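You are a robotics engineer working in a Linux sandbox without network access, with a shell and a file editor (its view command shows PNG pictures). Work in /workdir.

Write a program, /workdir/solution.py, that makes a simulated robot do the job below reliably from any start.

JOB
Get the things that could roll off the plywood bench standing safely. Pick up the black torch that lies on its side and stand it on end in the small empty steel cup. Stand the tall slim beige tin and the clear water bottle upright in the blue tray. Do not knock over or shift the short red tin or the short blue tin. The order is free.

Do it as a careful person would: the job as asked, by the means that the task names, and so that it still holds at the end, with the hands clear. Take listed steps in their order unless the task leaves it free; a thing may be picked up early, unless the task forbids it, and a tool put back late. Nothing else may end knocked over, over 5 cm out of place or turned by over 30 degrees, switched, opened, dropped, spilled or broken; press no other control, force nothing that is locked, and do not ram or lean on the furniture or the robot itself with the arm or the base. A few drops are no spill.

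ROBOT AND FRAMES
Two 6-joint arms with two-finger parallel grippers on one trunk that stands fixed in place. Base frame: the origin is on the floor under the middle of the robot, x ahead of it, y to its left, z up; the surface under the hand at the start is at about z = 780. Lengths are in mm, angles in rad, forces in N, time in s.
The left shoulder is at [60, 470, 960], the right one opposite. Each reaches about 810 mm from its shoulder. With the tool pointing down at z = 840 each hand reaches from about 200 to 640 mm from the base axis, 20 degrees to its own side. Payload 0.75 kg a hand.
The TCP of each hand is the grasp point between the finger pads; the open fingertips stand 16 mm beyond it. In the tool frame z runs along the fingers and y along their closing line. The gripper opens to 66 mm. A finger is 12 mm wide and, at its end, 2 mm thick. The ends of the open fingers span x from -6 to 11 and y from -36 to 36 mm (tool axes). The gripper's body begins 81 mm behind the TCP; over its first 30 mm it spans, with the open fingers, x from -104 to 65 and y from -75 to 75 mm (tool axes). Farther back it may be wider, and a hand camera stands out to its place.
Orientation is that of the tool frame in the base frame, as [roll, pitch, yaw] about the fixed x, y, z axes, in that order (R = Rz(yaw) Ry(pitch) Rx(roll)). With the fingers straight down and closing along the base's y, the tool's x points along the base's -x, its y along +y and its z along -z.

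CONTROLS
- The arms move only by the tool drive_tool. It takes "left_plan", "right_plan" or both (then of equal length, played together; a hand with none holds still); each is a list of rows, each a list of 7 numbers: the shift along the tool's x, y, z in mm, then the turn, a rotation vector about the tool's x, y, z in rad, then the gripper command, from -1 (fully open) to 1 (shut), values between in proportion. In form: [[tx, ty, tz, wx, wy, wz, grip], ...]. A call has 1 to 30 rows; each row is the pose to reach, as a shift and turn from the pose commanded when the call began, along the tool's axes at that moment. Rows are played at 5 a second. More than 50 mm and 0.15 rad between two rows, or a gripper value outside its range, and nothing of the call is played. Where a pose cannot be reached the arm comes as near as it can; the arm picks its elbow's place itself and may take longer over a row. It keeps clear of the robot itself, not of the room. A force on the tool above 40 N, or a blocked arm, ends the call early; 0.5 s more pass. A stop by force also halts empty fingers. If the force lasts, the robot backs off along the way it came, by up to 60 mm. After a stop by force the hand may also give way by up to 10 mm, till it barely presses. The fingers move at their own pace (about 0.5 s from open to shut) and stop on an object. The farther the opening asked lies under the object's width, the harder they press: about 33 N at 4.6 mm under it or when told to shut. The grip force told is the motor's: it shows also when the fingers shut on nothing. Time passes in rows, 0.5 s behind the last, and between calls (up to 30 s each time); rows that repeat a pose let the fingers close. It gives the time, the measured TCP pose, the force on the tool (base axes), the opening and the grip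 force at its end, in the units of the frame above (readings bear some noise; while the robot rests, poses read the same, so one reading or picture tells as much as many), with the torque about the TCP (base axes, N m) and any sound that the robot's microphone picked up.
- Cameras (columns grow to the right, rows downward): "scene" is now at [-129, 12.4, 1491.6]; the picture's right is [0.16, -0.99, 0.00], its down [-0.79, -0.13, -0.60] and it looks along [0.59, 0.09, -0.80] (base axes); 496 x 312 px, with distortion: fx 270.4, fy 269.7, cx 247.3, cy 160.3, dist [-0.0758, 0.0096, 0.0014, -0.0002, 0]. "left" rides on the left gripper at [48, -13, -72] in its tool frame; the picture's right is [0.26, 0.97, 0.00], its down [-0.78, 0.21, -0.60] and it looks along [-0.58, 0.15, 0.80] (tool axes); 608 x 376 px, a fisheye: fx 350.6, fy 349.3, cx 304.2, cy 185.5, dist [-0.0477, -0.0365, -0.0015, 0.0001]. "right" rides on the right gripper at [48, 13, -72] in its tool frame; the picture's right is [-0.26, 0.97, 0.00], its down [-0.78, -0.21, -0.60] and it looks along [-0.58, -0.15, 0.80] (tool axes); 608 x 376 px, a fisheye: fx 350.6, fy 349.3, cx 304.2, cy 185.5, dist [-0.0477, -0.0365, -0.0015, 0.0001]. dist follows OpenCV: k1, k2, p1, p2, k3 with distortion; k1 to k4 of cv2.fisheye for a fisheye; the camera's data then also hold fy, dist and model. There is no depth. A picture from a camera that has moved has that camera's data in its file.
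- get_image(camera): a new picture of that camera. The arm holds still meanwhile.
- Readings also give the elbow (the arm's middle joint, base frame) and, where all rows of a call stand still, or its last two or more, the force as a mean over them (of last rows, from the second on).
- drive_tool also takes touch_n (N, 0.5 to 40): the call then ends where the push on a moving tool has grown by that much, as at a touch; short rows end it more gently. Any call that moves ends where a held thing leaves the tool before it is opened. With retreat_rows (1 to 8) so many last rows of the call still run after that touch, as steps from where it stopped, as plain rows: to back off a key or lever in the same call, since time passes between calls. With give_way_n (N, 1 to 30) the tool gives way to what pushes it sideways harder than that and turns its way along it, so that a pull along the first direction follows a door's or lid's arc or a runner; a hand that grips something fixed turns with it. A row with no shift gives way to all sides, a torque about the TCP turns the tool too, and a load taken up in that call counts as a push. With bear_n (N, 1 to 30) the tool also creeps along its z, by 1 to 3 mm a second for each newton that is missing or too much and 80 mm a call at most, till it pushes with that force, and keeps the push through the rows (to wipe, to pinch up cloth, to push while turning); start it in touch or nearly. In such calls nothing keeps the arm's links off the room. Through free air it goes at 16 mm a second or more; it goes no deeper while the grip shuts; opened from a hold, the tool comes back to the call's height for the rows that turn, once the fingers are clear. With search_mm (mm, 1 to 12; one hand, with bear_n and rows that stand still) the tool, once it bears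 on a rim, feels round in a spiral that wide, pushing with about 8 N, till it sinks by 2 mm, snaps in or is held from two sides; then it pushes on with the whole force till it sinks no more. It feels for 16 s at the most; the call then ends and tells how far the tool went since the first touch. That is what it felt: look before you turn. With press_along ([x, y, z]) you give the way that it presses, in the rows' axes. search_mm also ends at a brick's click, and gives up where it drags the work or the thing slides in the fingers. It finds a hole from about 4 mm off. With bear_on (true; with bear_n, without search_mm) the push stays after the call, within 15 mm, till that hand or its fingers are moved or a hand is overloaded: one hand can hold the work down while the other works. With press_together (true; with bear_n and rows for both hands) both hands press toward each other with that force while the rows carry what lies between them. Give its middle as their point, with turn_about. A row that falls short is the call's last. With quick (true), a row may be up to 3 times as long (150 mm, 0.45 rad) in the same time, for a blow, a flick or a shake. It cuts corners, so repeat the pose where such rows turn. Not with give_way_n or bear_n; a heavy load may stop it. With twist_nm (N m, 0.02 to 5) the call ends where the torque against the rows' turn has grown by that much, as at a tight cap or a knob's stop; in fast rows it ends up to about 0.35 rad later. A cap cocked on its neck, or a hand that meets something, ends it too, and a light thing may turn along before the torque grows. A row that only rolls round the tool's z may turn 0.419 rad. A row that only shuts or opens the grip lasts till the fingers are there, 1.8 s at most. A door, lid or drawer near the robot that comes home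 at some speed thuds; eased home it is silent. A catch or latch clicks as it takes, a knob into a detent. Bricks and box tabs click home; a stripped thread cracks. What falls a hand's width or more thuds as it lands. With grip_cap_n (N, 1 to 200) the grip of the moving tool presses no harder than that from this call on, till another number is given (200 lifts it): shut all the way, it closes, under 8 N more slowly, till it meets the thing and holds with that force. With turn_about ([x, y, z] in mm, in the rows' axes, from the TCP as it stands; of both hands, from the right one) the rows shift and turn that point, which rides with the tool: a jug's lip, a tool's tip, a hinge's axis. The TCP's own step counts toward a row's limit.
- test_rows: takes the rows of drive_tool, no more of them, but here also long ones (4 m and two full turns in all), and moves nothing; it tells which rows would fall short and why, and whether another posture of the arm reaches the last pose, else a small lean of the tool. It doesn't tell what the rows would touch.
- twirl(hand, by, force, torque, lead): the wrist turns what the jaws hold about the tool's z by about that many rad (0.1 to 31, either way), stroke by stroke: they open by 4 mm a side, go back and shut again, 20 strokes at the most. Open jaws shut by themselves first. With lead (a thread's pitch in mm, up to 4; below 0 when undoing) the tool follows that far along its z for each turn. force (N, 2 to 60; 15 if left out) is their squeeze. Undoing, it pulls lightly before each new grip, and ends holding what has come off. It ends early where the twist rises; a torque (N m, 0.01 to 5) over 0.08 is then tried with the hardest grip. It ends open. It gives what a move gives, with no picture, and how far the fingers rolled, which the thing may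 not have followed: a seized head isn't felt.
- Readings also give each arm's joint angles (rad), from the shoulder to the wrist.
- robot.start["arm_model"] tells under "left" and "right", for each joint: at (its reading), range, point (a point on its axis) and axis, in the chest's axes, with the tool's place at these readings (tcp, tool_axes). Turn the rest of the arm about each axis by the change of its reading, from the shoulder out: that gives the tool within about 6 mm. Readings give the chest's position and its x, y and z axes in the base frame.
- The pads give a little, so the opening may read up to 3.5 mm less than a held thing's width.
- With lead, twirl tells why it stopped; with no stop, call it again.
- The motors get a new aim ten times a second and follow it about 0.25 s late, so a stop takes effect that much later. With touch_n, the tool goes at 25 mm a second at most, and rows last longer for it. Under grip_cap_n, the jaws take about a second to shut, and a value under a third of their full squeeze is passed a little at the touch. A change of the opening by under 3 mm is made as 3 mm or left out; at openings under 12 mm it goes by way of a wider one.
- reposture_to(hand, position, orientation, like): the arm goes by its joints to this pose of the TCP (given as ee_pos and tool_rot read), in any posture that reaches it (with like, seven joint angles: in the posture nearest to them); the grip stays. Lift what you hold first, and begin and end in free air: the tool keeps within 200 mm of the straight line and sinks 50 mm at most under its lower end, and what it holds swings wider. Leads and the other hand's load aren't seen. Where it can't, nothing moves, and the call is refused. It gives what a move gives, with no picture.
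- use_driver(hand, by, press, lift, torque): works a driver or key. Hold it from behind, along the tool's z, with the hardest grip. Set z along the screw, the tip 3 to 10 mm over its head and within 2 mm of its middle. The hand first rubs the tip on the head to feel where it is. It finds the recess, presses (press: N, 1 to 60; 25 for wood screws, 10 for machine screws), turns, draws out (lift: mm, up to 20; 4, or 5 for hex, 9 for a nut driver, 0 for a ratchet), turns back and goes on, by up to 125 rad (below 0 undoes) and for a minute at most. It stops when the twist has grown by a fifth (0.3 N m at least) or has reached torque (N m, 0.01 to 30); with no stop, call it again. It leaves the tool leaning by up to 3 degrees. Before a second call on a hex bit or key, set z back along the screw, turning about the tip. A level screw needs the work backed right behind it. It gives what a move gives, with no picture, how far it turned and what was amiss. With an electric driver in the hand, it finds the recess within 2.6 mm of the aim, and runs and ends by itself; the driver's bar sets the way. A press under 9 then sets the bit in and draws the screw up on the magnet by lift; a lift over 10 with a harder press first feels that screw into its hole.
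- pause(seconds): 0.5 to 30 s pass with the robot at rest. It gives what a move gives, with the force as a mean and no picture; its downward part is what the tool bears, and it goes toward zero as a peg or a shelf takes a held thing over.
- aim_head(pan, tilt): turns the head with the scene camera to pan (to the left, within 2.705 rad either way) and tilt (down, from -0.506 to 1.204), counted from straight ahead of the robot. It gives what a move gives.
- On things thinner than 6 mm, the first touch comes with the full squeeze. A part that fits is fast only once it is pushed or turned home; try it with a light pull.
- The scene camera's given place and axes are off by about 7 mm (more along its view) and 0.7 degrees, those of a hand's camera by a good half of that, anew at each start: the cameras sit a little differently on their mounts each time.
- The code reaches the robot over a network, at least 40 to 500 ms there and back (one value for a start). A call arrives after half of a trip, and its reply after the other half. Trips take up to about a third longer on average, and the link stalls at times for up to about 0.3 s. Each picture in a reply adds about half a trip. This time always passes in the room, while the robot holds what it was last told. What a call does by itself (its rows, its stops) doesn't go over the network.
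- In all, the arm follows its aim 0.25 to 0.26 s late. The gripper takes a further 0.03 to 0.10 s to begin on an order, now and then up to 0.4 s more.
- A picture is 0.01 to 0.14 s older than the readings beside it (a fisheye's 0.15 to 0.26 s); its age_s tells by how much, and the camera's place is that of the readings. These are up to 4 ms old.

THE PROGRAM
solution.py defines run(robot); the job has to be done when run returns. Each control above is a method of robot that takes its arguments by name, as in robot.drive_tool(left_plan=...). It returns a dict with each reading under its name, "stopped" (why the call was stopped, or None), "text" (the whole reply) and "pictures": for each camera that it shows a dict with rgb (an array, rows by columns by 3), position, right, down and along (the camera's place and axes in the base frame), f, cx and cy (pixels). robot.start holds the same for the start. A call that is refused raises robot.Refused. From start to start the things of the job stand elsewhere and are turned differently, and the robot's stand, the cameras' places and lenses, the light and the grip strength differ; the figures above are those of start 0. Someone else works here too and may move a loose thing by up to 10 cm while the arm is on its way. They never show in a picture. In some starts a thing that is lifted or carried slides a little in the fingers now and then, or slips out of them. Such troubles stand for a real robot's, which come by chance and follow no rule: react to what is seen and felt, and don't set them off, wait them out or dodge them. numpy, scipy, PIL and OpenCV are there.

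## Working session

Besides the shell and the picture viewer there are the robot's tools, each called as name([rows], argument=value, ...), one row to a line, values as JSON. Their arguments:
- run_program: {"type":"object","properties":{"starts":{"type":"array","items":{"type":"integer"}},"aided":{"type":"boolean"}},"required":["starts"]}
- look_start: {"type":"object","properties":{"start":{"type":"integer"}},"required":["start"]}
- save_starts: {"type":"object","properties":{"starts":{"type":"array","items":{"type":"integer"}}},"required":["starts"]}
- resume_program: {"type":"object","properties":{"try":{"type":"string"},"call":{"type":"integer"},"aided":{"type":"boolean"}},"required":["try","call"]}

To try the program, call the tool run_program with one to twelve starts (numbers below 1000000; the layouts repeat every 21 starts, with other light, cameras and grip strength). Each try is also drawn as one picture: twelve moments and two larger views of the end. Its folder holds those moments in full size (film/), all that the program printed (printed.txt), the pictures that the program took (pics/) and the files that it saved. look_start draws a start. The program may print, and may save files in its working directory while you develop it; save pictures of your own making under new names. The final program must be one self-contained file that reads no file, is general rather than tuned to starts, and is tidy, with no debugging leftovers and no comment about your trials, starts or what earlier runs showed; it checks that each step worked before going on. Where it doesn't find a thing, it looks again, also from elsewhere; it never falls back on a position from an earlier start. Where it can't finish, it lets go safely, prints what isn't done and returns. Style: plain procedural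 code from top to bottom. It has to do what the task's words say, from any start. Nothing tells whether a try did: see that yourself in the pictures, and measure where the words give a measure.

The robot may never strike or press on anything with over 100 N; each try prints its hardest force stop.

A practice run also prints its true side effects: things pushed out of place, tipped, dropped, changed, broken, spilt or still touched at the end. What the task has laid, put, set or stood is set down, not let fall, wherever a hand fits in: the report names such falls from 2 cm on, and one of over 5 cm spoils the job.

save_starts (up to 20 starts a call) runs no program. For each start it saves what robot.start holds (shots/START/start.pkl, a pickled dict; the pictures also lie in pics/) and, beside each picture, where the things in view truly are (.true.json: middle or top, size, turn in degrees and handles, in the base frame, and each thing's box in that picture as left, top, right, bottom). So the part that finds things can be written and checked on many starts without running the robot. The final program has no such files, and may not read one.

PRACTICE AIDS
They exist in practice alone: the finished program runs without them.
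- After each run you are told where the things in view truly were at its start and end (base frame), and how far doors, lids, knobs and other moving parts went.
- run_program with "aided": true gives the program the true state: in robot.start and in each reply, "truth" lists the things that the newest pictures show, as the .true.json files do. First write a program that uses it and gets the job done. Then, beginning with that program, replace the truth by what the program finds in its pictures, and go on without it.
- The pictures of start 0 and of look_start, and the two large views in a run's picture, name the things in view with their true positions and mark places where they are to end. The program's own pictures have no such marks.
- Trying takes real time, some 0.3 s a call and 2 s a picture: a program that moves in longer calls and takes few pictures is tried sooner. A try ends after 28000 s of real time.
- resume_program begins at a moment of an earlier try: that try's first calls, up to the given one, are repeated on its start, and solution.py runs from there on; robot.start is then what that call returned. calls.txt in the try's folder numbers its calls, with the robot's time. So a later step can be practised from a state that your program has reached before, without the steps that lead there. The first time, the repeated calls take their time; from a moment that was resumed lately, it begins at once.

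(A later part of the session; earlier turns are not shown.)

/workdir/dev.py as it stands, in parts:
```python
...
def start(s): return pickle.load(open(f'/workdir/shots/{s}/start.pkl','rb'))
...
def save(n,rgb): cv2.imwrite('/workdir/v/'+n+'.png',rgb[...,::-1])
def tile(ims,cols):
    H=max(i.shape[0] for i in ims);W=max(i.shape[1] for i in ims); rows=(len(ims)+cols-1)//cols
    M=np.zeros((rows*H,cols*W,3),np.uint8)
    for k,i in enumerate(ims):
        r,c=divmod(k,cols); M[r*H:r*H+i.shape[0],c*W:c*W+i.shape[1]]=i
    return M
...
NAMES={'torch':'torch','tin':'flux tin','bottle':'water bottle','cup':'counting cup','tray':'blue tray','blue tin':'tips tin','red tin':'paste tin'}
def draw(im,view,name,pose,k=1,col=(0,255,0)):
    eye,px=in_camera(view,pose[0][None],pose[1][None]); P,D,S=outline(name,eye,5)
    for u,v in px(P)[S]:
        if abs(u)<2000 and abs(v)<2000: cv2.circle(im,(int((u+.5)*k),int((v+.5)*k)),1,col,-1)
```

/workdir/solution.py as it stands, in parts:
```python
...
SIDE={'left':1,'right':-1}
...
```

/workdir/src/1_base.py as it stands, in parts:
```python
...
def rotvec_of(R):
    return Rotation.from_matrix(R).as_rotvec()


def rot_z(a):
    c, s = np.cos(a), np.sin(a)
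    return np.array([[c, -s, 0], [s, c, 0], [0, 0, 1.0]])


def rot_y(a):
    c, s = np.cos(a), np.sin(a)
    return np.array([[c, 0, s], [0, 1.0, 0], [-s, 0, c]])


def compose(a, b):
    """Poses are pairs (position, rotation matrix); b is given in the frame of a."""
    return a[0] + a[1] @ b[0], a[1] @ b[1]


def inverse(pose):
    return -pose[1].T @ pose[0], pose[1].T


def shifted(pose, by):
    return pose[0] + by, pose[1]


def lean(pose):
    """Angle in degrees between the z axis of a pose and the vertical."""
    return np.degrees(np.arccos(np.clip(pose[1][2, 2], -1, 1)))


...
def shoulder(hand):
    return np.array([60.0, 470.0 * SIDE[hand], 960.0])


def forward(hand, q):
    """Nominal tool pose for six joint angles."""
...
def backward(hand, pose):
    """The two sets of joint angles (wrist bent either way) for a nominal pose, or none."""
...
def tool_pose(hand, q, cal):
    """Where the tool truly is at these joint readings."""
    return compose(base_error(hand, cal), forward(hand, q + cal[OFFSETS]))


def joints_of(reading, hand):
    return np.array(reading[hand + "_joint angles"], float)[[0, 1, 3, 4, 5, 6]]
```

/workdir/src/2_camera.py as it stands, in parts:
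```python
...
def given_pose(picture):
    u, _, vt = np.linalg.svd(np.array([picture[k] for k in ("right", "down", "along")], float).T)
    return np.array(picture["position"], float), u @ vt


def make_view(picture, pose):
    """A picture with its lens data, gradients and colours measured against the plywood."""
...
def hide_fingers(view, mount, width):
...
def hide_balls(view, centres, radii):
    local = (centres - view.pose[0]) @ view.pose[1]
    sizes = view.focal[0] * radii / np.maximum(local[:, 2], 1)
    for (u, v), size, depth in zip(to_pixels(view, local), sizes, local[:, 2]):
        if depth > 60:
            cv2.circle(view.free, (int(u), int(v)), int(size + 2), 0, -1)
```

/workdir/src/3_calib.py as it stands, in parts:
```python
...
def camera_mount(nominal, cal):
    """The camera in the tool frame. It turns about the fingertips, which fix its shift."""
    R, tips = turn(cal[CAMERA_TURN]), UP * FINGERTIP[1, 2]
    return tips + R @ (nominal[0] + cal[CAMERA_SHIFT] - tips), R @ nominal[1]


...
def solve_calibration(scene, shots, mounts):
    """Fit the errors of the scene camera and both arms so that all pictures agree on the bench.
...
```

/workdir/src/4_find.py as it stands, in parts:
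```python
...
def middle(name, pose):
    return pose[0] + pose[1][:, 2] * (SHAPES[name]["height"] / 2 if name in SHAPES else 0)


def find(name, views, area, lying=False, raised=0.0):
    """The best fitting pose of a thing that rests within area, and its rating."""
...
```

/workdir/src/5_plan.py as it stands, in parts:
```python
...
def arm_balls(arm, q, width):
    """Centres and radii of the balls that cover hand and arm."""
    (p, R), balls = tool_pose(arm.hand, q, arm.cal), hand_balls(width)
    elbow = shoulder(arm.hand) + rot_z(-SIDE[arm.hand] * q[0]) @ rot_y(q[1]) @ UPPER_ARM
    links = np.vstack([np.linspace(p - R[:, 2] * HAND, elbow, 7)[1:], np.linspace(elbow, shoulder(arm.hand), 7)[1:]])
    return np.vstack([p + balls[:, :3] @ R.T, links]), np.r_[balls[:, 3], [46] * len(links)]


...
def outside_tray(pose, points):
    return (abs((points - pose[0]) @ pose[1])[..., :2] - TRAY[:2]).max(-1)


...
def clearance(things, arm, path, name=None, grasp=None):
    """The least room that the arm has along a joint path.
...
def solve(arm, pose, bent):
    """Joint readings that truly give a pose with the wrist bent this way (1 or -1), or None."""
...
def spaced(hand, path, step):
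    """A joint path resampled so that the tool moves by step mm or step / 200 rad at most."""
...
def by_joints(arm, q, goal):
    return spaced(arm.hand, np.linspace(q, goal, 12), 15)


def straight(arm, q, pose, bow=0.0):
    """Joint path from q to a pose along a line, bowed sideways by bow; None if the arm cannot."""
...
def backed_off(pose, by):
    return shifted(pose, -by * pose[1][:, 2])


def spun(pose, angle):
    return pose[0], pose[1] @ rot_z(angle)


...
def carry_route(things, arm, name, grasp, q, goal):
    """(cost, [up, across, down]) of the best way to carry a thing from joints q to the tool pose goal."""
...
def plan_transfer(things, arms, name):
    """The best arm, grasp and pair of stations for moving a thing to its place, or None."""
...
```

```bash
cd /workdir; cat > src/6_motion.py <<'E'

# ---------------------------------------------------------------- moving

# A joint comes to rest short of its command by this much, and sags under the arm's weight.
FRICTION = np.radians([0.2, 1.0, 0.56, 0.25, 0.28, 0.25])
OPEN_JAWS, SHUT_JAWS = -1.0, 1.0


class Trouble(Exception):
    """A step did not work as it should."""


def sag(q):
    forearm = np.sin(q[1] + q[2])
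    return np.radians([0, 1.19 * np.sin(q[1] + 0.2) + 0.78 * forearm, 0.33 * forearm, 0, 0, 0])


def joints(cell, arm):
    return joints_of(cell.reading, arm.hand)


def where(cell, arm):
    return tool_pose(arm.hand, joints(cell, arm), arm.cal)


def width_of(cell, arm):
    return cell.reading[arm.hand + "_gripper_width"]


def swing(cell, arm, goal):
    """Go to a set of joint readings by the joints, through free air."""
    command = goal - sag(goal) + FRICTION * np.sign(goal - joints(cell, arm))
    p, R = forward(arm.hand, command)
    cell.reading = cell.robot.reposture_to(hand=arm.hand, position=p.tolist(), like=np.insert(command, 2, 0).tolist(),
                                           orientation=Rotation.from_matrix(R).as_euler("xyz").tolist())
    q = joints(cell, arm)
    arm.way = np.clip((command - q + sag(q)) / FRICTION, -1, 1)
    if cell.reading["stopped"] or abs(q - goal).max() > 0.15:
        raise Trouble(f"the {arm.hand} arm did not arrive: {cell.reading['stopped']}")


def follow(cell, arm, path, step):
    """Drive along a joint path by step mm a row, leading each joint by its friction."""
    turning_point = path[0]
    commands = [path[0] - sag(path[0]) + FRICTION * arm.way]
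    way = np.where(arm.way < 0, -1.0, 1.0)
    for before, q in zip(path, path[1:]):
        back = (turning_point - q) * way > 0.15 * FRICTION
        way = np.where(back, -way, way)
        turning_point = np.where(back | ((q - turning_point) * way > 0), q, turning_point)
        commands += [at - sag(at) + FRICTION * way for at in (before, q)]
    arm.way = way
    poses = [forward(arm.hand, q) for q in spaced(arm.hand, commands, step)]
    for first in range(0, len(poses) - 1, 30):
        moves = [compose(inverse(poses[first]), pose) for pose in poses[first + 1:first + 31]]
        rows = [[*p.tolist(), *rotvec_of(R).tolist(), arm.jaws] for p, R in moves]
        cell.reading = cell.robot.drive_tool(**{arm.hand + "_plan": rows})
        if cell.reading["stopped"]:
            raise Trouble(f"the {arm.hand} arm was stopped: {cell.reading['stopped']}")


def reach(cell, arm, pose, step=12, within=2.0):
    """Go straight to a tool pose, and correct what the soft joints leave over."""
    for _ in range(3):
        q = joints(cell, arm)
        path = straight(arm, q, pose)
        if path is None:
            raise Trouble(f"the {arm.hand} arm cannot reach where it should")
        follow(cell, arm, path, step)
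        if np.linalg.norm(where(cell, arm)[0] - pose[0]) < within:
            return


def set_jaws(cell, arm, jaws):
    arm.jaws = jaws
    cell.reading = cell.robot.drive_tool(**{arm.hand + "_plan": [[0, 0, 0, 0, 0, 0, jaws]] * 2})


def travel(cell, arm, goal):
    """Take the empty hand to a set of joint readings, over the top of what is in the way."""
    q, best = joints(cell, arm), (-np.inf, None)
    for height in BENCH + np.array([0, 200, 260, 320, 380]):
        stops = [q]
        for end in (q, goal):
            pose = tool_pose(arm.hand, end, arm.cal)
            if pose[0][2] < height - 20:
                stops.append(solve(arm, shifted(pose, UP * (height - pose[0][2])), end[4]))
        stops = [stop for stop in stops if stop is not None] + [goal]
        path = np.vstack([by_joints(arm, a, b) for a, b in zip(stops, stops[1:])])
        room = clearance(cell.things, arm, path[2:-2] if len(path) > 4 else path)
        if room > best[0] + 3:
            best = room, stops
        if room > 1.5 * ROOMY:
            break
    if best[0] < 0:
        raise Trouble(f"there is no clear way for the {arm.hand} arm")
    for stop in best[1][1:]:
        swing(cell, arm, stop)


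def posture(arm, x, y, z, pitch, heading, roll):
    """Joints for a tool at (x, y toward the arm's own side, z), headed off the plane of the arm."""
    s = SIDE[arm.hand]
    p = np.array([x, s * y, z], float)
    line = p - shoulder(arm.hand)
    R = rot_z(np.arctan2(line[1], line[0]) + s * heading) @ rot_y(np.pi - pitch) @ rot_z(s * roll)
    return min(backward(arm.hand, (p, R)), key=lambda q: abs(q[3]))
E
cat > src/7_job.py <<'E'

# ---------------------------------------------------------------- looking

PARKED = (320, 360, 1130, 0.25, -0.7, 0)
LOOKOUTS = [(400, 250, 1130, 0.8, 0.35, np.pi), (420, 100, 1090, 0.9, 0.45, np.pi), (560, 80, 1090, 0.9, 0.4, np.pi),
            (400, 120, 1100, 0.9, -0.5, np.pi), (340, 150, 1080, 0.3, 0, -1.5), (340, 120, 1070, 0.15, 0, 0),
            (340, 150, 1080, 0.3, 0, 1.5)]
EVERYWHERE = (215, 790, -520, 520)
SEEN = 0.35


def picture_of(cell, camera):
    return cell.robot.get_image(camera=camera)["pictures"][camera]


def hide_arms(cell, view, but=None):
    for arm in cell.arms.values():
        if arm.hand != but:
            hide_balls(view, *arm_balls(arm, joints(cell, arm), width_of(cell, arm)))


def look(cell, cameras=("scene", "left", "right")):
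    """New views with their true poses and the robot masked out."""
    cell.reading = cell.robot.pause(seconds=0.5)
    views = []
    for camera in cameras:
        arm = cell.arms.get(camera)
        views.append(make_view(picture_of(cell, camera), compose(where(cell, arm), arm.mount) if arm else cell.scene))
        hide_arms(cell, views[-1], camera)
        if arm:
            hide_fingers(views[-1], arm.mount, width_of(cell, arm))
    return views


def calibrate(cell):
    """Photograph the bench from many postures and solve for the errors of arms and cameras."""
    mounts = {hand: arm.mount for hand, arm in cell.arms.items()}
    cell.reading = cell.robot.aim_head(pan=0.0, tilt=0.92)
    for arm in cell.arms.values():
        swing(cell, arm, posture(arm, *PARKED))
    picture = picture_of(cell, "scene")
    scene, shots = make_view(picture, given_pose(picture)), []
    hide_arms(cell, scene)
    for arm in cell.arms.values():
        for lookout in LOOKOUTS + [PARKED]:
            swing(cell, arm, posture(arm, *lookout))
            cell.reading = cell.robot.pause(seconds=0.5)
            shots.append((arm.hand, joints(cell, arm), make_view(picture_of(cell, arm.hand), None)))
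    cell.scene, cals, agreeing = solve_calibration(scene, shots, mounts)
    for hand, arm in cell.arms.items():
        arm.cal, arm.mount = cals[hand], camera_mount(mounts[hand], cals[hand])
    print(agreeing)


def refit(name, views, pose):
    return fit(name, views, pose, (middle(name, pose), np.eye(3)), [0.01, 0.01, 0.1, 6, 6, 2.5])


def search(name, views, area):
    attitudes = (False, True) if name in HOME else (False,)
    return max((find(name, views, area, lying) for lying in attitudes), key=lambda found: found[1])


def track(cell, name, views):
    """Bring a thing's pose up to date from these views; tells whether it was seen."""
    pose, rating = refit(name, views, cell.things[name]) if name in cell.things else (None, 0.0)
    if rating < SEEN:
        pose, rating = search(name, views, EVERYWHERE)
    if rating >= SEEN:
        cell.things[name] = pose
    return rating >= SEEN


def survey(cell):
    views = look(cell)
    return [name for name in ["tray", *SHAPES] if not track(cell, name, views)]


def in_place(things, name):
    home, foot = things[HOME[name]], things[name][0]
    inside = outside_tray(home, foot) < -15 if HOME[name] == "tray" else np.linalg.norm((foot - home[0])[:2]) < 35
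    return inside and lean(things[name]) < 10


# ---------------------------------------------------------------- handling

def aligned(pose, like):
    """The pose of a round thing, turned about its axis to match another."""
    M = pose[1].T @ like[1]
    return spun(pose, np.arctan2(M[1, 0] - M[0, 1], M[0, 0] + M[1, 1]))


def pick_up(cell, plan):
    arm, name, rest = plan.arm, plan.name, plan.pick.rest
    travel(cell, arm, solve(arm, backed_off(plan.pick.tool, STANDOFF), plan.pick.q[4]))
    for back in (45, 0):
        if not track(cell, name, look(cell, (arm.hand, "scene"))):
            raise Trouble(f"the {name} is out of sight")
        if np.linalg.norm(middle(name, cell.things[name]) - middle(name, rest)) > 15:
            raise Trouble(f"the {name} has been moved")
        rest = aligned(cell.things[name], rest)
        reach(cell, arm, backed_off(compose(rest, plan.grasp), back), within=1.5 + back / 10)
    look(cell, (arm.hand,))
    set_jaws(cell, arm, SHUT_JAWS)
    if abs(width_of(cell, arm) - GRIPS[name].width + 2) > 5:
        raise Trouble(f"the fingers missed the {name}")
    return compose(inverse(rest), where(cell, arm))


def held_as(cell, arm, name, grasp):
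    """The grasp as the cameras see it now."""
    views, tool = look(cell), where(cell, arm)
    pose, rating = fit(name, views, compose(tool, inverse(grasp)), tool, [0.01, 0.1, 0.02, 5, 1, 5], 8)
    track(cell, HOME[name], views)
    return compose(inverse(pose), tool)


def set_down(cell, arm, goal):
    """Lower the load to the tool pose goal and on till it is felt to rest."""
    reach(cell, arm, shifted(goal, UP * 15), within=3)
    for depth in (8, 16, 24):
        follow(cell, arm, straight(arm, joints(cell, arm), shifted(goal, -UP * depth)), 4)
        if where(cell, arm)[0][2] > goal[0][2] - depth + 4:
            return
    raise Trouble("nothing was felt under the load")


def transfer(cell, plan):
    arm, name = plan.arm, plan.name
    grasp = pick_up(cell, plan)
    goal = compose(plan.put.rest, grasp)
    legs = carry_route(cell.things, arm, name, grasp, joints(cell, arm), goal)[1]
    reach(cell, arm, tool_pose(arm.hand, legs[0][-1], arm.cal), within=6)
    grasp = held_as(cell, arm, name, grasp)
    follow(cell, arm, np.vstack([joints(cell, arm), legs[1][1:]]), 20)
    grasp = held_as(cell, arm, name, grasp)
    set_down(cell, arm, compose(plan.put.rest, grasp))
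    look(cell, (arm.hand,))
    set_jaws(cell, arm, OPEN_JAWS)
    cell.things[name] = plan.put.rest
    reach(cell, arm, backed_off(where(cell, arm), STANDOFF), within=20)


def run(robot):
    cell = SimpleNamespace(robot=robot, reading=robot.start, scene=None, arms={}, things={})
    for hand in SIDE:
        tool = np.array(robot.start[hand + "_ee_pos"]), Rotation.from_euler("xyz", robot.start[hand + "_tool_rot"]).as_matrix()
        cell.arms[hand] = SimpleNamespace(hand=hand, cal=np.zeros(18), way=np.zeros(6), jaws=OPEN_JAWS,
                                          mount=compose(inverse(tool), given_pose(robot.start["pictures"][hand])))
    calibrate(cell)
    for _ in range(6):
        unseen = survey(cell)
        left = [name for name in HOME if not in_place(cell.things, name)]
        print(unseen, left)
        if not left:
            break
        first = [name for name in left if name != "torch"] or left
        plans = [plan for plan in (plan_transfer(cell.things, cell.arms, name) for name in first) if plan]
        plan = min(plans, key=lambda plan: plan.cost)
        try:
            transfer(cell, plan)
        except Trouble as trouble:
            print(trouble)
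            set_jaws(cell, plan.arm, OPEN_JAWS)
            reach(cell, plan.arm, backed_off(where(cell, plan.arm), STANDOFF), within=20)
        travel(cell, plan.arm, posture(plan.arm, *PARKED))
E
cat > devwrap.py <<'E'

# ================= DEV WRAPPER
import pickle as _pk, traceback as _tb
_LOG=[]; _EV=[]
class _Rec:
    def __init__(s,r): s.r=r; s.start=r.start; s.Refused=r.Refused; _LOG.append(('start',{},r.start))
    def __getattr__(s,n):
        def f(**k):
            try: r=getattr(s.r,n)(**k)
            except s.r.Refused as e:
                _LOG.append((n,k,{'refused':str(e)})); raise
            _LOG.append((n,k,r)); return r
        return f
_run=run
def run(robot):
    try: _run(_Rec(robot))
    except Exception: _tb.print_exc()
    finally: _pk.dump(_LOG,open('log.pkl','wb'))
E
cat > build.py <<'E'
import glob,sys
t='\n'.join(open(f).read().rstrip('\n')+'\n' for f in sorted(glob.glob('/workdir/src/*.py')))
if 'final' not in sys.argv: t+=open('/workdir/devwrap.py').read()
open('/workdir/solution.py','w').write(t)
E
python3 build.py; python3 - <<'E'
from dev import *
for h in SIDE:
    arm=SimpleNamespace(hand=h,cal=np.zeros(18))
    Q=[posture(arm,*p) for p in [PARKED]+LOOKOUTS+[PARKED]]
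    for a,b in zip(Q,Q[1:]):
        B=[arm_balls(arm,q,66) for q in by_joints(arm,a,b)]
        print(h,b,min((c[:-8,2]-r[:-8]).min() for c,r in B).round())
E
```

```text
left [ 0.75 -0.28  1.84 -0.47  0.92 -2.45] 1084.0
left [ 0.98  0.08  1.62 -0.71  0.78 -2.16] 1055.0
left [ 0.79  0.49  1.02 -0.54  0.88 -2.43] 1055.0
left [0.59 0.   1.69 0.75 0.85 2.1 ] 1035.0
left [0.85 0.02 1.51 0.   1.31 1.5 ] 1046.0
left [ 0.9   0.2   1.28 -0.    1.51  0.  ] 1050.0
left [ 0.85  0.02  1.51  0.    1.31 -1.5 ] 1050.0
left [ 0.27 -0.35  1.72  0.18  1.61 -0.81] 1050.0
right [ 0.75 -0.28  1.84 -0.47  0.92 -2.45] 1084.0
right [ 0.98  0.08  1.62 -0.71  0.78 -2.16] 1055.0
right [ 0.79  0.49  1.02 -0.54  0.88 -2.43] 1055.0
right [0.59 0.   1.69 0.75 0.85 2.1 ] 1035.0
right [0.85 0.02 1.51 0.   1.31 1.5 ] 1046.0
right [ 0.9   0.2   1.28 -0.    1.51  0.  ] 1050.0
right [ 0.85  0.02  1.51  0.    1.31 -1.5 ] 1050.0
right [ 0.27 -0.35  1.72  0.18  1.61 -0.81] 1050.0
```

run_program(starts=[0], aided=true)

```text
start 0: the program ran to its end; ended at 220 s after 175 calls; force stops 0; side effects: none; picture: runs/006_start0/film.png
truly, at the start (base frame, mm): torch middle [340.0, 217.0, 802.0], turned -57.0 degrees; counting cup middle [480.0, 100.0, 815.0], turned -180.0 degrees; flux tin middle [405.0, -13.0, 865.0], turned 133.0 degrees; blue tray middle [640.0, -70.0, 797.0], turned -90.0 degrees; water bottle middle [383.0, -263.0, 881.0], turned 79.0 degrees; paste tin middle [710.0, -70.0, 818.0], turned -180.0 degrees; lid middle [383.0, -263.0, 980.0], turned 79.0 degrees; tips tin middle [480.0, 250.0, 805.0], turned -180.0 degrees; greasy nozzle middle [547.0, 202.0, 800.0], turned -66.0 degrees; greasy nozzle middle [543.0, 251.0, 800.0], turned -58.0 degrees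; red tray middle [610.0, -250.0, 797.0], turned -90.0 degrees; greasy nozzle middle [588.0, 151.0, 800.0], turned -2.0 degrees; greasy nozzle middle [588.0, 197.0, 800.0], turned 119.0 degrees
truly, at the end (base frame, mm): torch middle [479.0, 101.0, 866.0], turned -3.0 degrees; counting cup middle [480.0, 100.0, 815.0], turned 180.0 degrees; flux tin middle [589.0, -102.0, 868.0], turned 135.0 degrees; blue tray middle [640.0, -70.0, 797.0], turned -90.0 degrees; water bottle middle [587.0, -35.0, 884.0], turned 81.0 degrees; paste tin middle [710.0, -70.0, 818.0], turned 180.0 degrees; tips tin middle [480.0, 250.0, 805.0], turned -180.0 degrees; greasy nozzle middle [543.0, 251.0, 800.0], turned -58.0 degrees; magnetised punch middle [570.0, 422.0, 802.0], turned -83.0 degrees; magnetised punch middle [564.0, 479.0, 802.0], turned -25.0 degrees; greasy nozzle middle [547.0, 202.0, 800.0], turned -66.0 degrees; greasy nozzle middle [587.0, 249.0, 800.0], turned 70.0 degrees; lid middle [587.0, -35.0, 983.0], turned 81.0 degrees
truly, parts that move: ultrasonic cleaner power switch turns from 0 (shut) to 90 (open) degrees: 0 at the start, 0 to 0 on the way, 0 at the end; ultrasonic cleaner lid turns from 0 (shut) to 105 (open) degrees: -0 at the start, -0 to -0 on the way, -0 at the end
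{'left': np.int64(7), 'right': np.int64(8)}
[] ['tin', 'bottle', 'torch']
[] ['bottle', 'torch']
[] ['torch']
the torch has been moved
[] ['torch']
[] []
```

View /workdir/runs/006_start0/film.png

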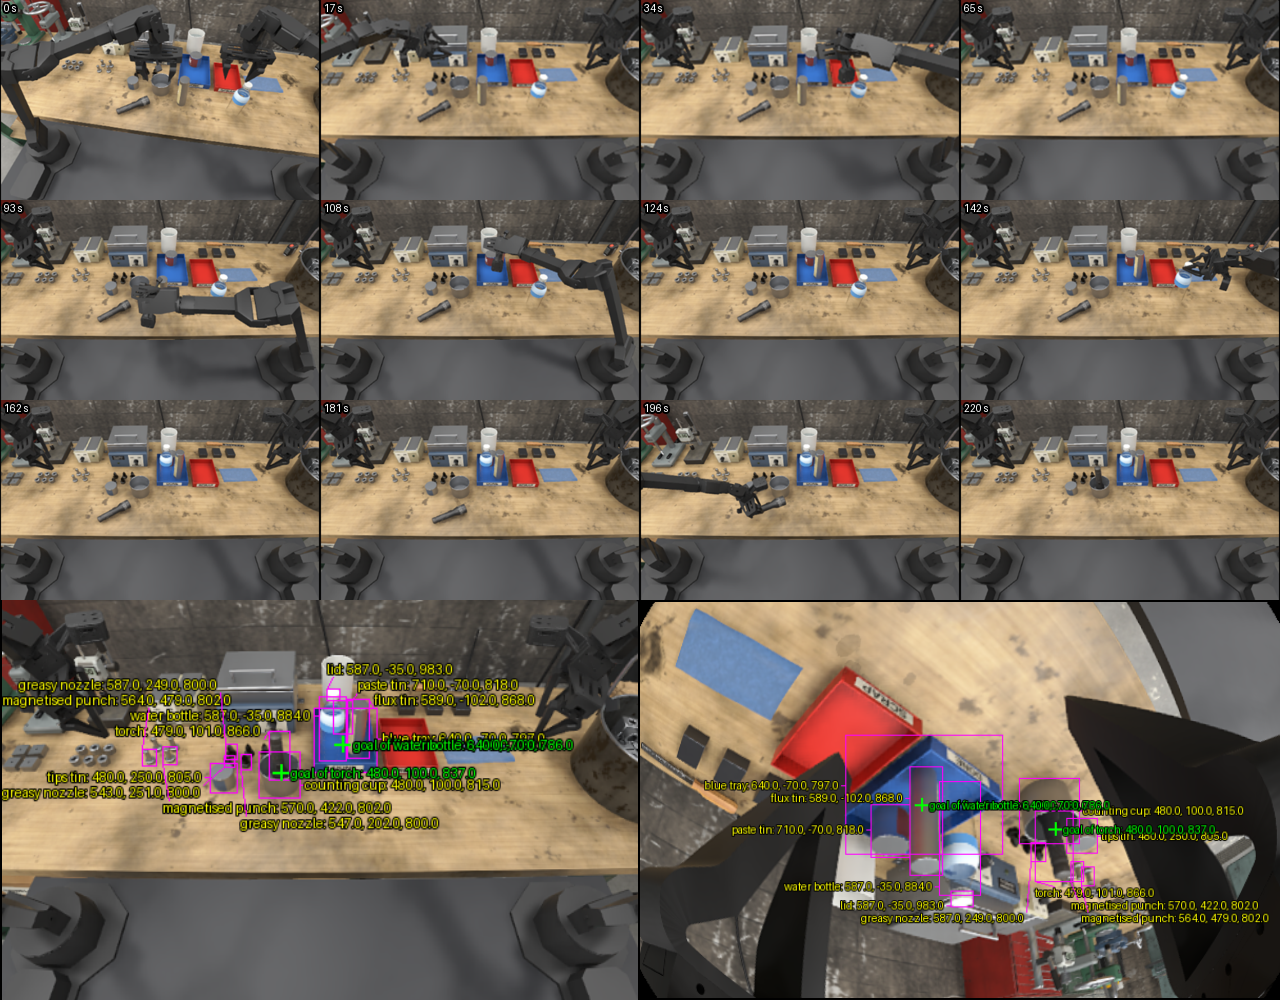

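```bash
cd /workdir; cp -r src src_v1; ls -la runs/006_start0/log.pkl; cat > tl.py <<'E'
from dev import *
def timeline(d,lo=0,hi=999):
    log=pickle.load(open(d+'/log.pkl','rb')); T={}; hand='right'
    for i,(n,k,r) in enumerate(log):
        s=''
        for t in r.get('truth',[]) or []:
            if t['name'] in NAMES.values() and 'tilt' in t:
                c=np.array(t['centre'])
                if t['name'] in T and (np.linalg.norm(c-T[t['name']][0])>1.5 or abs(t['tilt']-T[t['name']][1])>=1): s+=' [%s %s y%d t%d]'%(t['name'],c.astype(int),t['yaw'],t['tilt'])
                T[t['name']]=(c,t['tilt'])
        if 'refused' in r: print(i,n,'REFUSED',r['refused']); continue
        if n=='drive_tool': hand='left' if 'left_plan' in k else 'right'
        if n=='reposture_to': hand=k['hand']
        if not lo<=i<=hi: continue
        if n=='get_image':
            if s: print(i,'  pic',k['camera'],s)
        elif n in('drive_tool','reposture_to'):
            print(i,n[:3],hand[0],len(k.get(hand+'_plan',[])),np.round(r[hand+'_ee_pos']).astype(int),'w%.1f F%s'%(r[hand+'_gripper_width'],np.round(r[hand+'_force']).astype(int)),r['stopped'] or '',r.get('sound',''),s)
        elif s: print(i,n,s)
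if __name__=='__main__': timeline(sys.argv[1],*map(int,sys.argv[2:]))
E
python3 tl.py runs/006_start0 53
```

```text
-rw-r--r-- 1 agent agent 47447404 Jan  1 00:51 runs/006_start0/log.pkl
57 rep r 0 [ 326   10 1044] w66.1 F[ -4 -28  -6]   
58 rep r 0 [326  12 977] w66.1 F[0 6 6]   
62 dri r 4 [361   2 951] w66.1 F[0 6 6]   
66 dri r 4 [400  -6 925] w66.1 F[1 5 5]   
69 dri r 2 [400  -7 925] w42.2 F[0 4 7]   
70 dri r 8 [400  -9 976] w41.8 F[ -1  -2 -11]    [flux tin [404 -16 916] y133 t1]
71 dri r 2 [400  -6 985] w41.8 F[ 8 24 -3]    [flux tin [405 -13 925] y133 t0]
76 dri r 13 [ 588 -101  998] w41.8 F[-19 -20  -4]    [flux tin [ 590 -107  937] y134 t1]
77 pause  [flux tin [ 591 -106  937] y135 t2]
81 dri r 6 [586 -99 944] w41.8 F[5 5 4]    [flux tin [ 589 -106  883] y134 t1]
82 dri r 7 [584 -95 928] w42.2 F[1 2 9]    [flux tin [ 588 -103  868] y135 t0]
85 dri r 2 [585 -95 928] w65.7 F[2 1 1]   
86 dri r 10 [508 -80 969] w65.7 F[14 20 -3]   
87 rep r 0 [ 508  -80 1040] w65.7 F[-1 -3 -8]   
88 rep r 0 [ 319 -361 1130] w65.7 F[13  5  8]   
93 rep r 0 [ 338 -327 1030] w65.7 F[13  1  3]   
97 dri r 6 [ 361 -292  999] w65.7 F[-13  -5  -1]   
101 dri r 4 [ 379 -260  976] w65.7 F[-12  -6   0]   
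102 dri r 1 [ 381 -259  974] w65.7 F[-13  -3  -2]   
105 dri r 2 [ 382 -259  974] w27.7 F[-8 -3  0]    [water bottle [ 384 -264  882] y79 t0]
106 dri r 7 [ 380 -260 1040] w27.7 F[  1  -2 -10]    [water bottle [ 381 -264  948] y79 t0]
111 dri r 19 [ 589  -36 1043] w27.7 F[-25 -17  -8]    [water bottle [591 -40 952] y81 t0]
112 pause  [water bottle [592 -39 953] y82 t0]
116 dri r 6 [583 -29 989] w27.7 F[6 2 7]    [water bottle [586 -33 898] y82 t0]
117 dri r 8 [587 -30 975] w27.7 F[18 11 13]    [water bottle [588 -35 884] y81 t1]
120 dri r 2 [587 -30 976] w65.7 F[-6 -2 -2]    [water bottle [587 -35 884] y81 t0]
121 dri r 10 [ 546  -99 1014] w65.7 F[19 12 -2]   
122 rep r 0 [ 320 -361 1130] w65.7 F[12  5  8]   
127 rep l 0 [296 279 878] w66.1 F[3 0 8]   
131 dri l 5 [312 257 838] w66.1 F[-8  7  5]    [torch [323 142 802] y-66 t0]
135 dri l 2 [313 255 838] w66.1 F[-5  4  4]   
136 dri l 10 [288 298 923] w66.1 F[  0  -1 -12]   
137 rep l 0 [ 318  361 1131] w66.1 F[ 0 -1 -9]   
142 rep l 0 [289 212 878] w66.1 F[ 4 -1  8]   
146 dri l 5 [299 187 837] w66.1 F[-7  8  5]   
150 dri l 4 [306 167 800] w66.1 F[-6  9  7]   
153 dri l 2 [308 164 800] w28.9 F[-1  3  4]    [torch [323 140 803] y-66 t0]
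154 dri l 7 [307 172 861] w28.9 F[ -2   0 -13]    [torch [321 142 866] y-66 t0]
159 dri l 27 [ 487  108 1050] w28.9 F[ 2 -4 -8]    [torch [ 478  101 1019] y-4 t92]
164 dri l 15 [487 102 916] w28.9 F[ 3 -3  4]    [torch [476 100 879] y-2 t92]
165 dri l 7 [490 102 904] w28.9 F[-4  4 13]    [torch [480 100 866] y3 t92]
168 dri l 2 [490 103 894] w65.7 F[-1  3  4]    [torch [479 101 866] y-3 t93]
169 dri l 10 [405 121 933] w65.7 F[  9 -12  -7]   
170 rep l 0 [404 122 986] w65.7 F[-1  1 -8]   
171 rep l 0 [ 319  361 1132] w65.7 F[ 0 -2 -9]   
```

```bash
cd /workdir; cat > replay.py <<'E'
"""Replay a logged run with that run's own solution.py, recording views and fits."""
import sys,pickle,types,numpy as np,cv2,os
np.set_printoptions(suppress=True,linewidth=170,precision=2)
class End(BaseException): pass
class Fake:
    class Refused(Exception): pass
    def __init__(s,log): s.log=log; s.i=0; s.start=log[0][2]
    def __getattr__(s,n):
        def f(**k):
            s.i+=1
            if s.i>=len(s.log) or s.log[s.i][0]!=n: raise End('diverged at %d'%s.i)
            r=s.log[s.i][2]
            if 'refused' in r: raise s.Refused(r['refused'])
            return r
        return f
def replay(d,verbose=True):
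    log=pickle.load(open(d+'/log.pkl','rb')); G={}
    exec(compile(open(d+'/solution.py').read().split('# ================= DEV')[0],'sol','exec'),G)
    rob=Fake(log); out=[]; mv=G['make_view']; lk=G['look']
    def make_view(p,pose): v=mv(p,pose); v.rgb=p['rgb']; v.call=rob.i; return v
    def look(cell,*a,**k):
        V=lk(cell,*a,**k)
        out.append(dict(call=rob.i,views=V,before=dict(cell.things),cell=cell,tools={h:G['where'](cell,a) for h,a in cell.arms.items()},reading=cell.reading,fits=[]))
        return V
    ft=G['fit']
    def fit(name,views,*a,**k):
        r=ft(name,views,*a,**k)
        if out: out[-1]['fits'].append((name,sys._getframe(1).f_code.co_name,r))
        return r
    G.update(make_view=make_view,look=look,fit=fit)
    if not verbose: G['print']=lambda *a,**k:None
    try: G['run'](rob)
    except End as e: print(e)
    except Exception as e: print('exc',repr(e))
    return out,G,log
if __name__=='__main__':
    from dev import draw,tile,save
    out,G,log=replay(sys.argv[1]); ims=[]
    for o in out:
        best={}
        for n,f,r in o['fits']:
            if n not in best or r[1]>best[n][1]: best[n]=r
        print(o['call'],len(o['views']),{n:round(float(r[1]),2) for n,r in best.items()})
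        for v in o['views']:
            if str(v.call) in sys.argv[2:]:
                im=v.rgb.copy(); im[v.free==0]=im[v.free==0]*0.7+np.array([0,0,50])
                for n,r in best.items(): draw(im,v,n,r[0])
                cv2.putText(im,str(v.call),(5,20),0,.6,(255,255,0),2); ims.append(im)
    if ims: save('a',tile(ims,3))
E
python3 replay.py runs/006_start0 64 68 80 99 104 115 148 152 162 84 119 167
```

```text
{'left': np.int64(7), 'right': np.int64(8)}
[] ['tin', 'bottle', 'torch']
[] ['bottle', 'torch']
[] ['torch']
the torch has been moved
[] ['torch']
[] []
56 3 {'tray': 0.7, 'torch': 0.78, 'tin': 0.81, 'bottle': 0.73, 'cup': 0.77, 'blue tin': 0.76, 'red tin': 0.73}
61 2 {'tin': 0.79}
65 2 {'tin': 0.68}
68 1 {}
75 3 {'tin': 0.69, 'tray': 0.55}
80 3 {'tin': 0.72, 'tray': 0.61}
84 1 {}
92 3 {'tray': 0.63, 'torch': 0.8, 'tin': 0.77, 'bottle': 0.76, 'cup': 0.92, 'blue tin': 0.82, 'red tin': 0.72}
96 2 {'bottle': 0.74}
100 2 {'bottle': 0.72}
104 1 {}
110 3 {'bottle': 0.61, 'tray': 0.7}
115 3 {'bottle': 0.69, 'tray': 0.58}
119 1 {}
126 3 {'tray': 0.6, 'torch': 0.8, 'tin': 0.68, 'bottle': 0.72, 'cup': 0.93, 'blue tin': 0.82, 'red tin': 0.54}
130 2 {'torch': 0.79}
134 2 {'torch': 0.72}
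141 3 {'tray': 0.61, 'torch': 0.81, 'tin': 0.7, 'bottle': 0.69, 'cup': 0.92, 'blue tin': 0.83, 'red tin': 0.58}
145 2 {'torch': 0.76}
149 2 {'torch': 0.71}
152 1 {}
158 3 {'torch': 0.66, 'cup': 0.9}
163 3 {'torch': 0.63, 'cup': 0.76}
167 1 {}
175 3 {'tray': 0.61, 'torch': 0.45, 'tin': 0.66, 'bottle': 0.72, 'cup': 0.51, 'blue tin': 0.84, 'red tin': 0.57}
```

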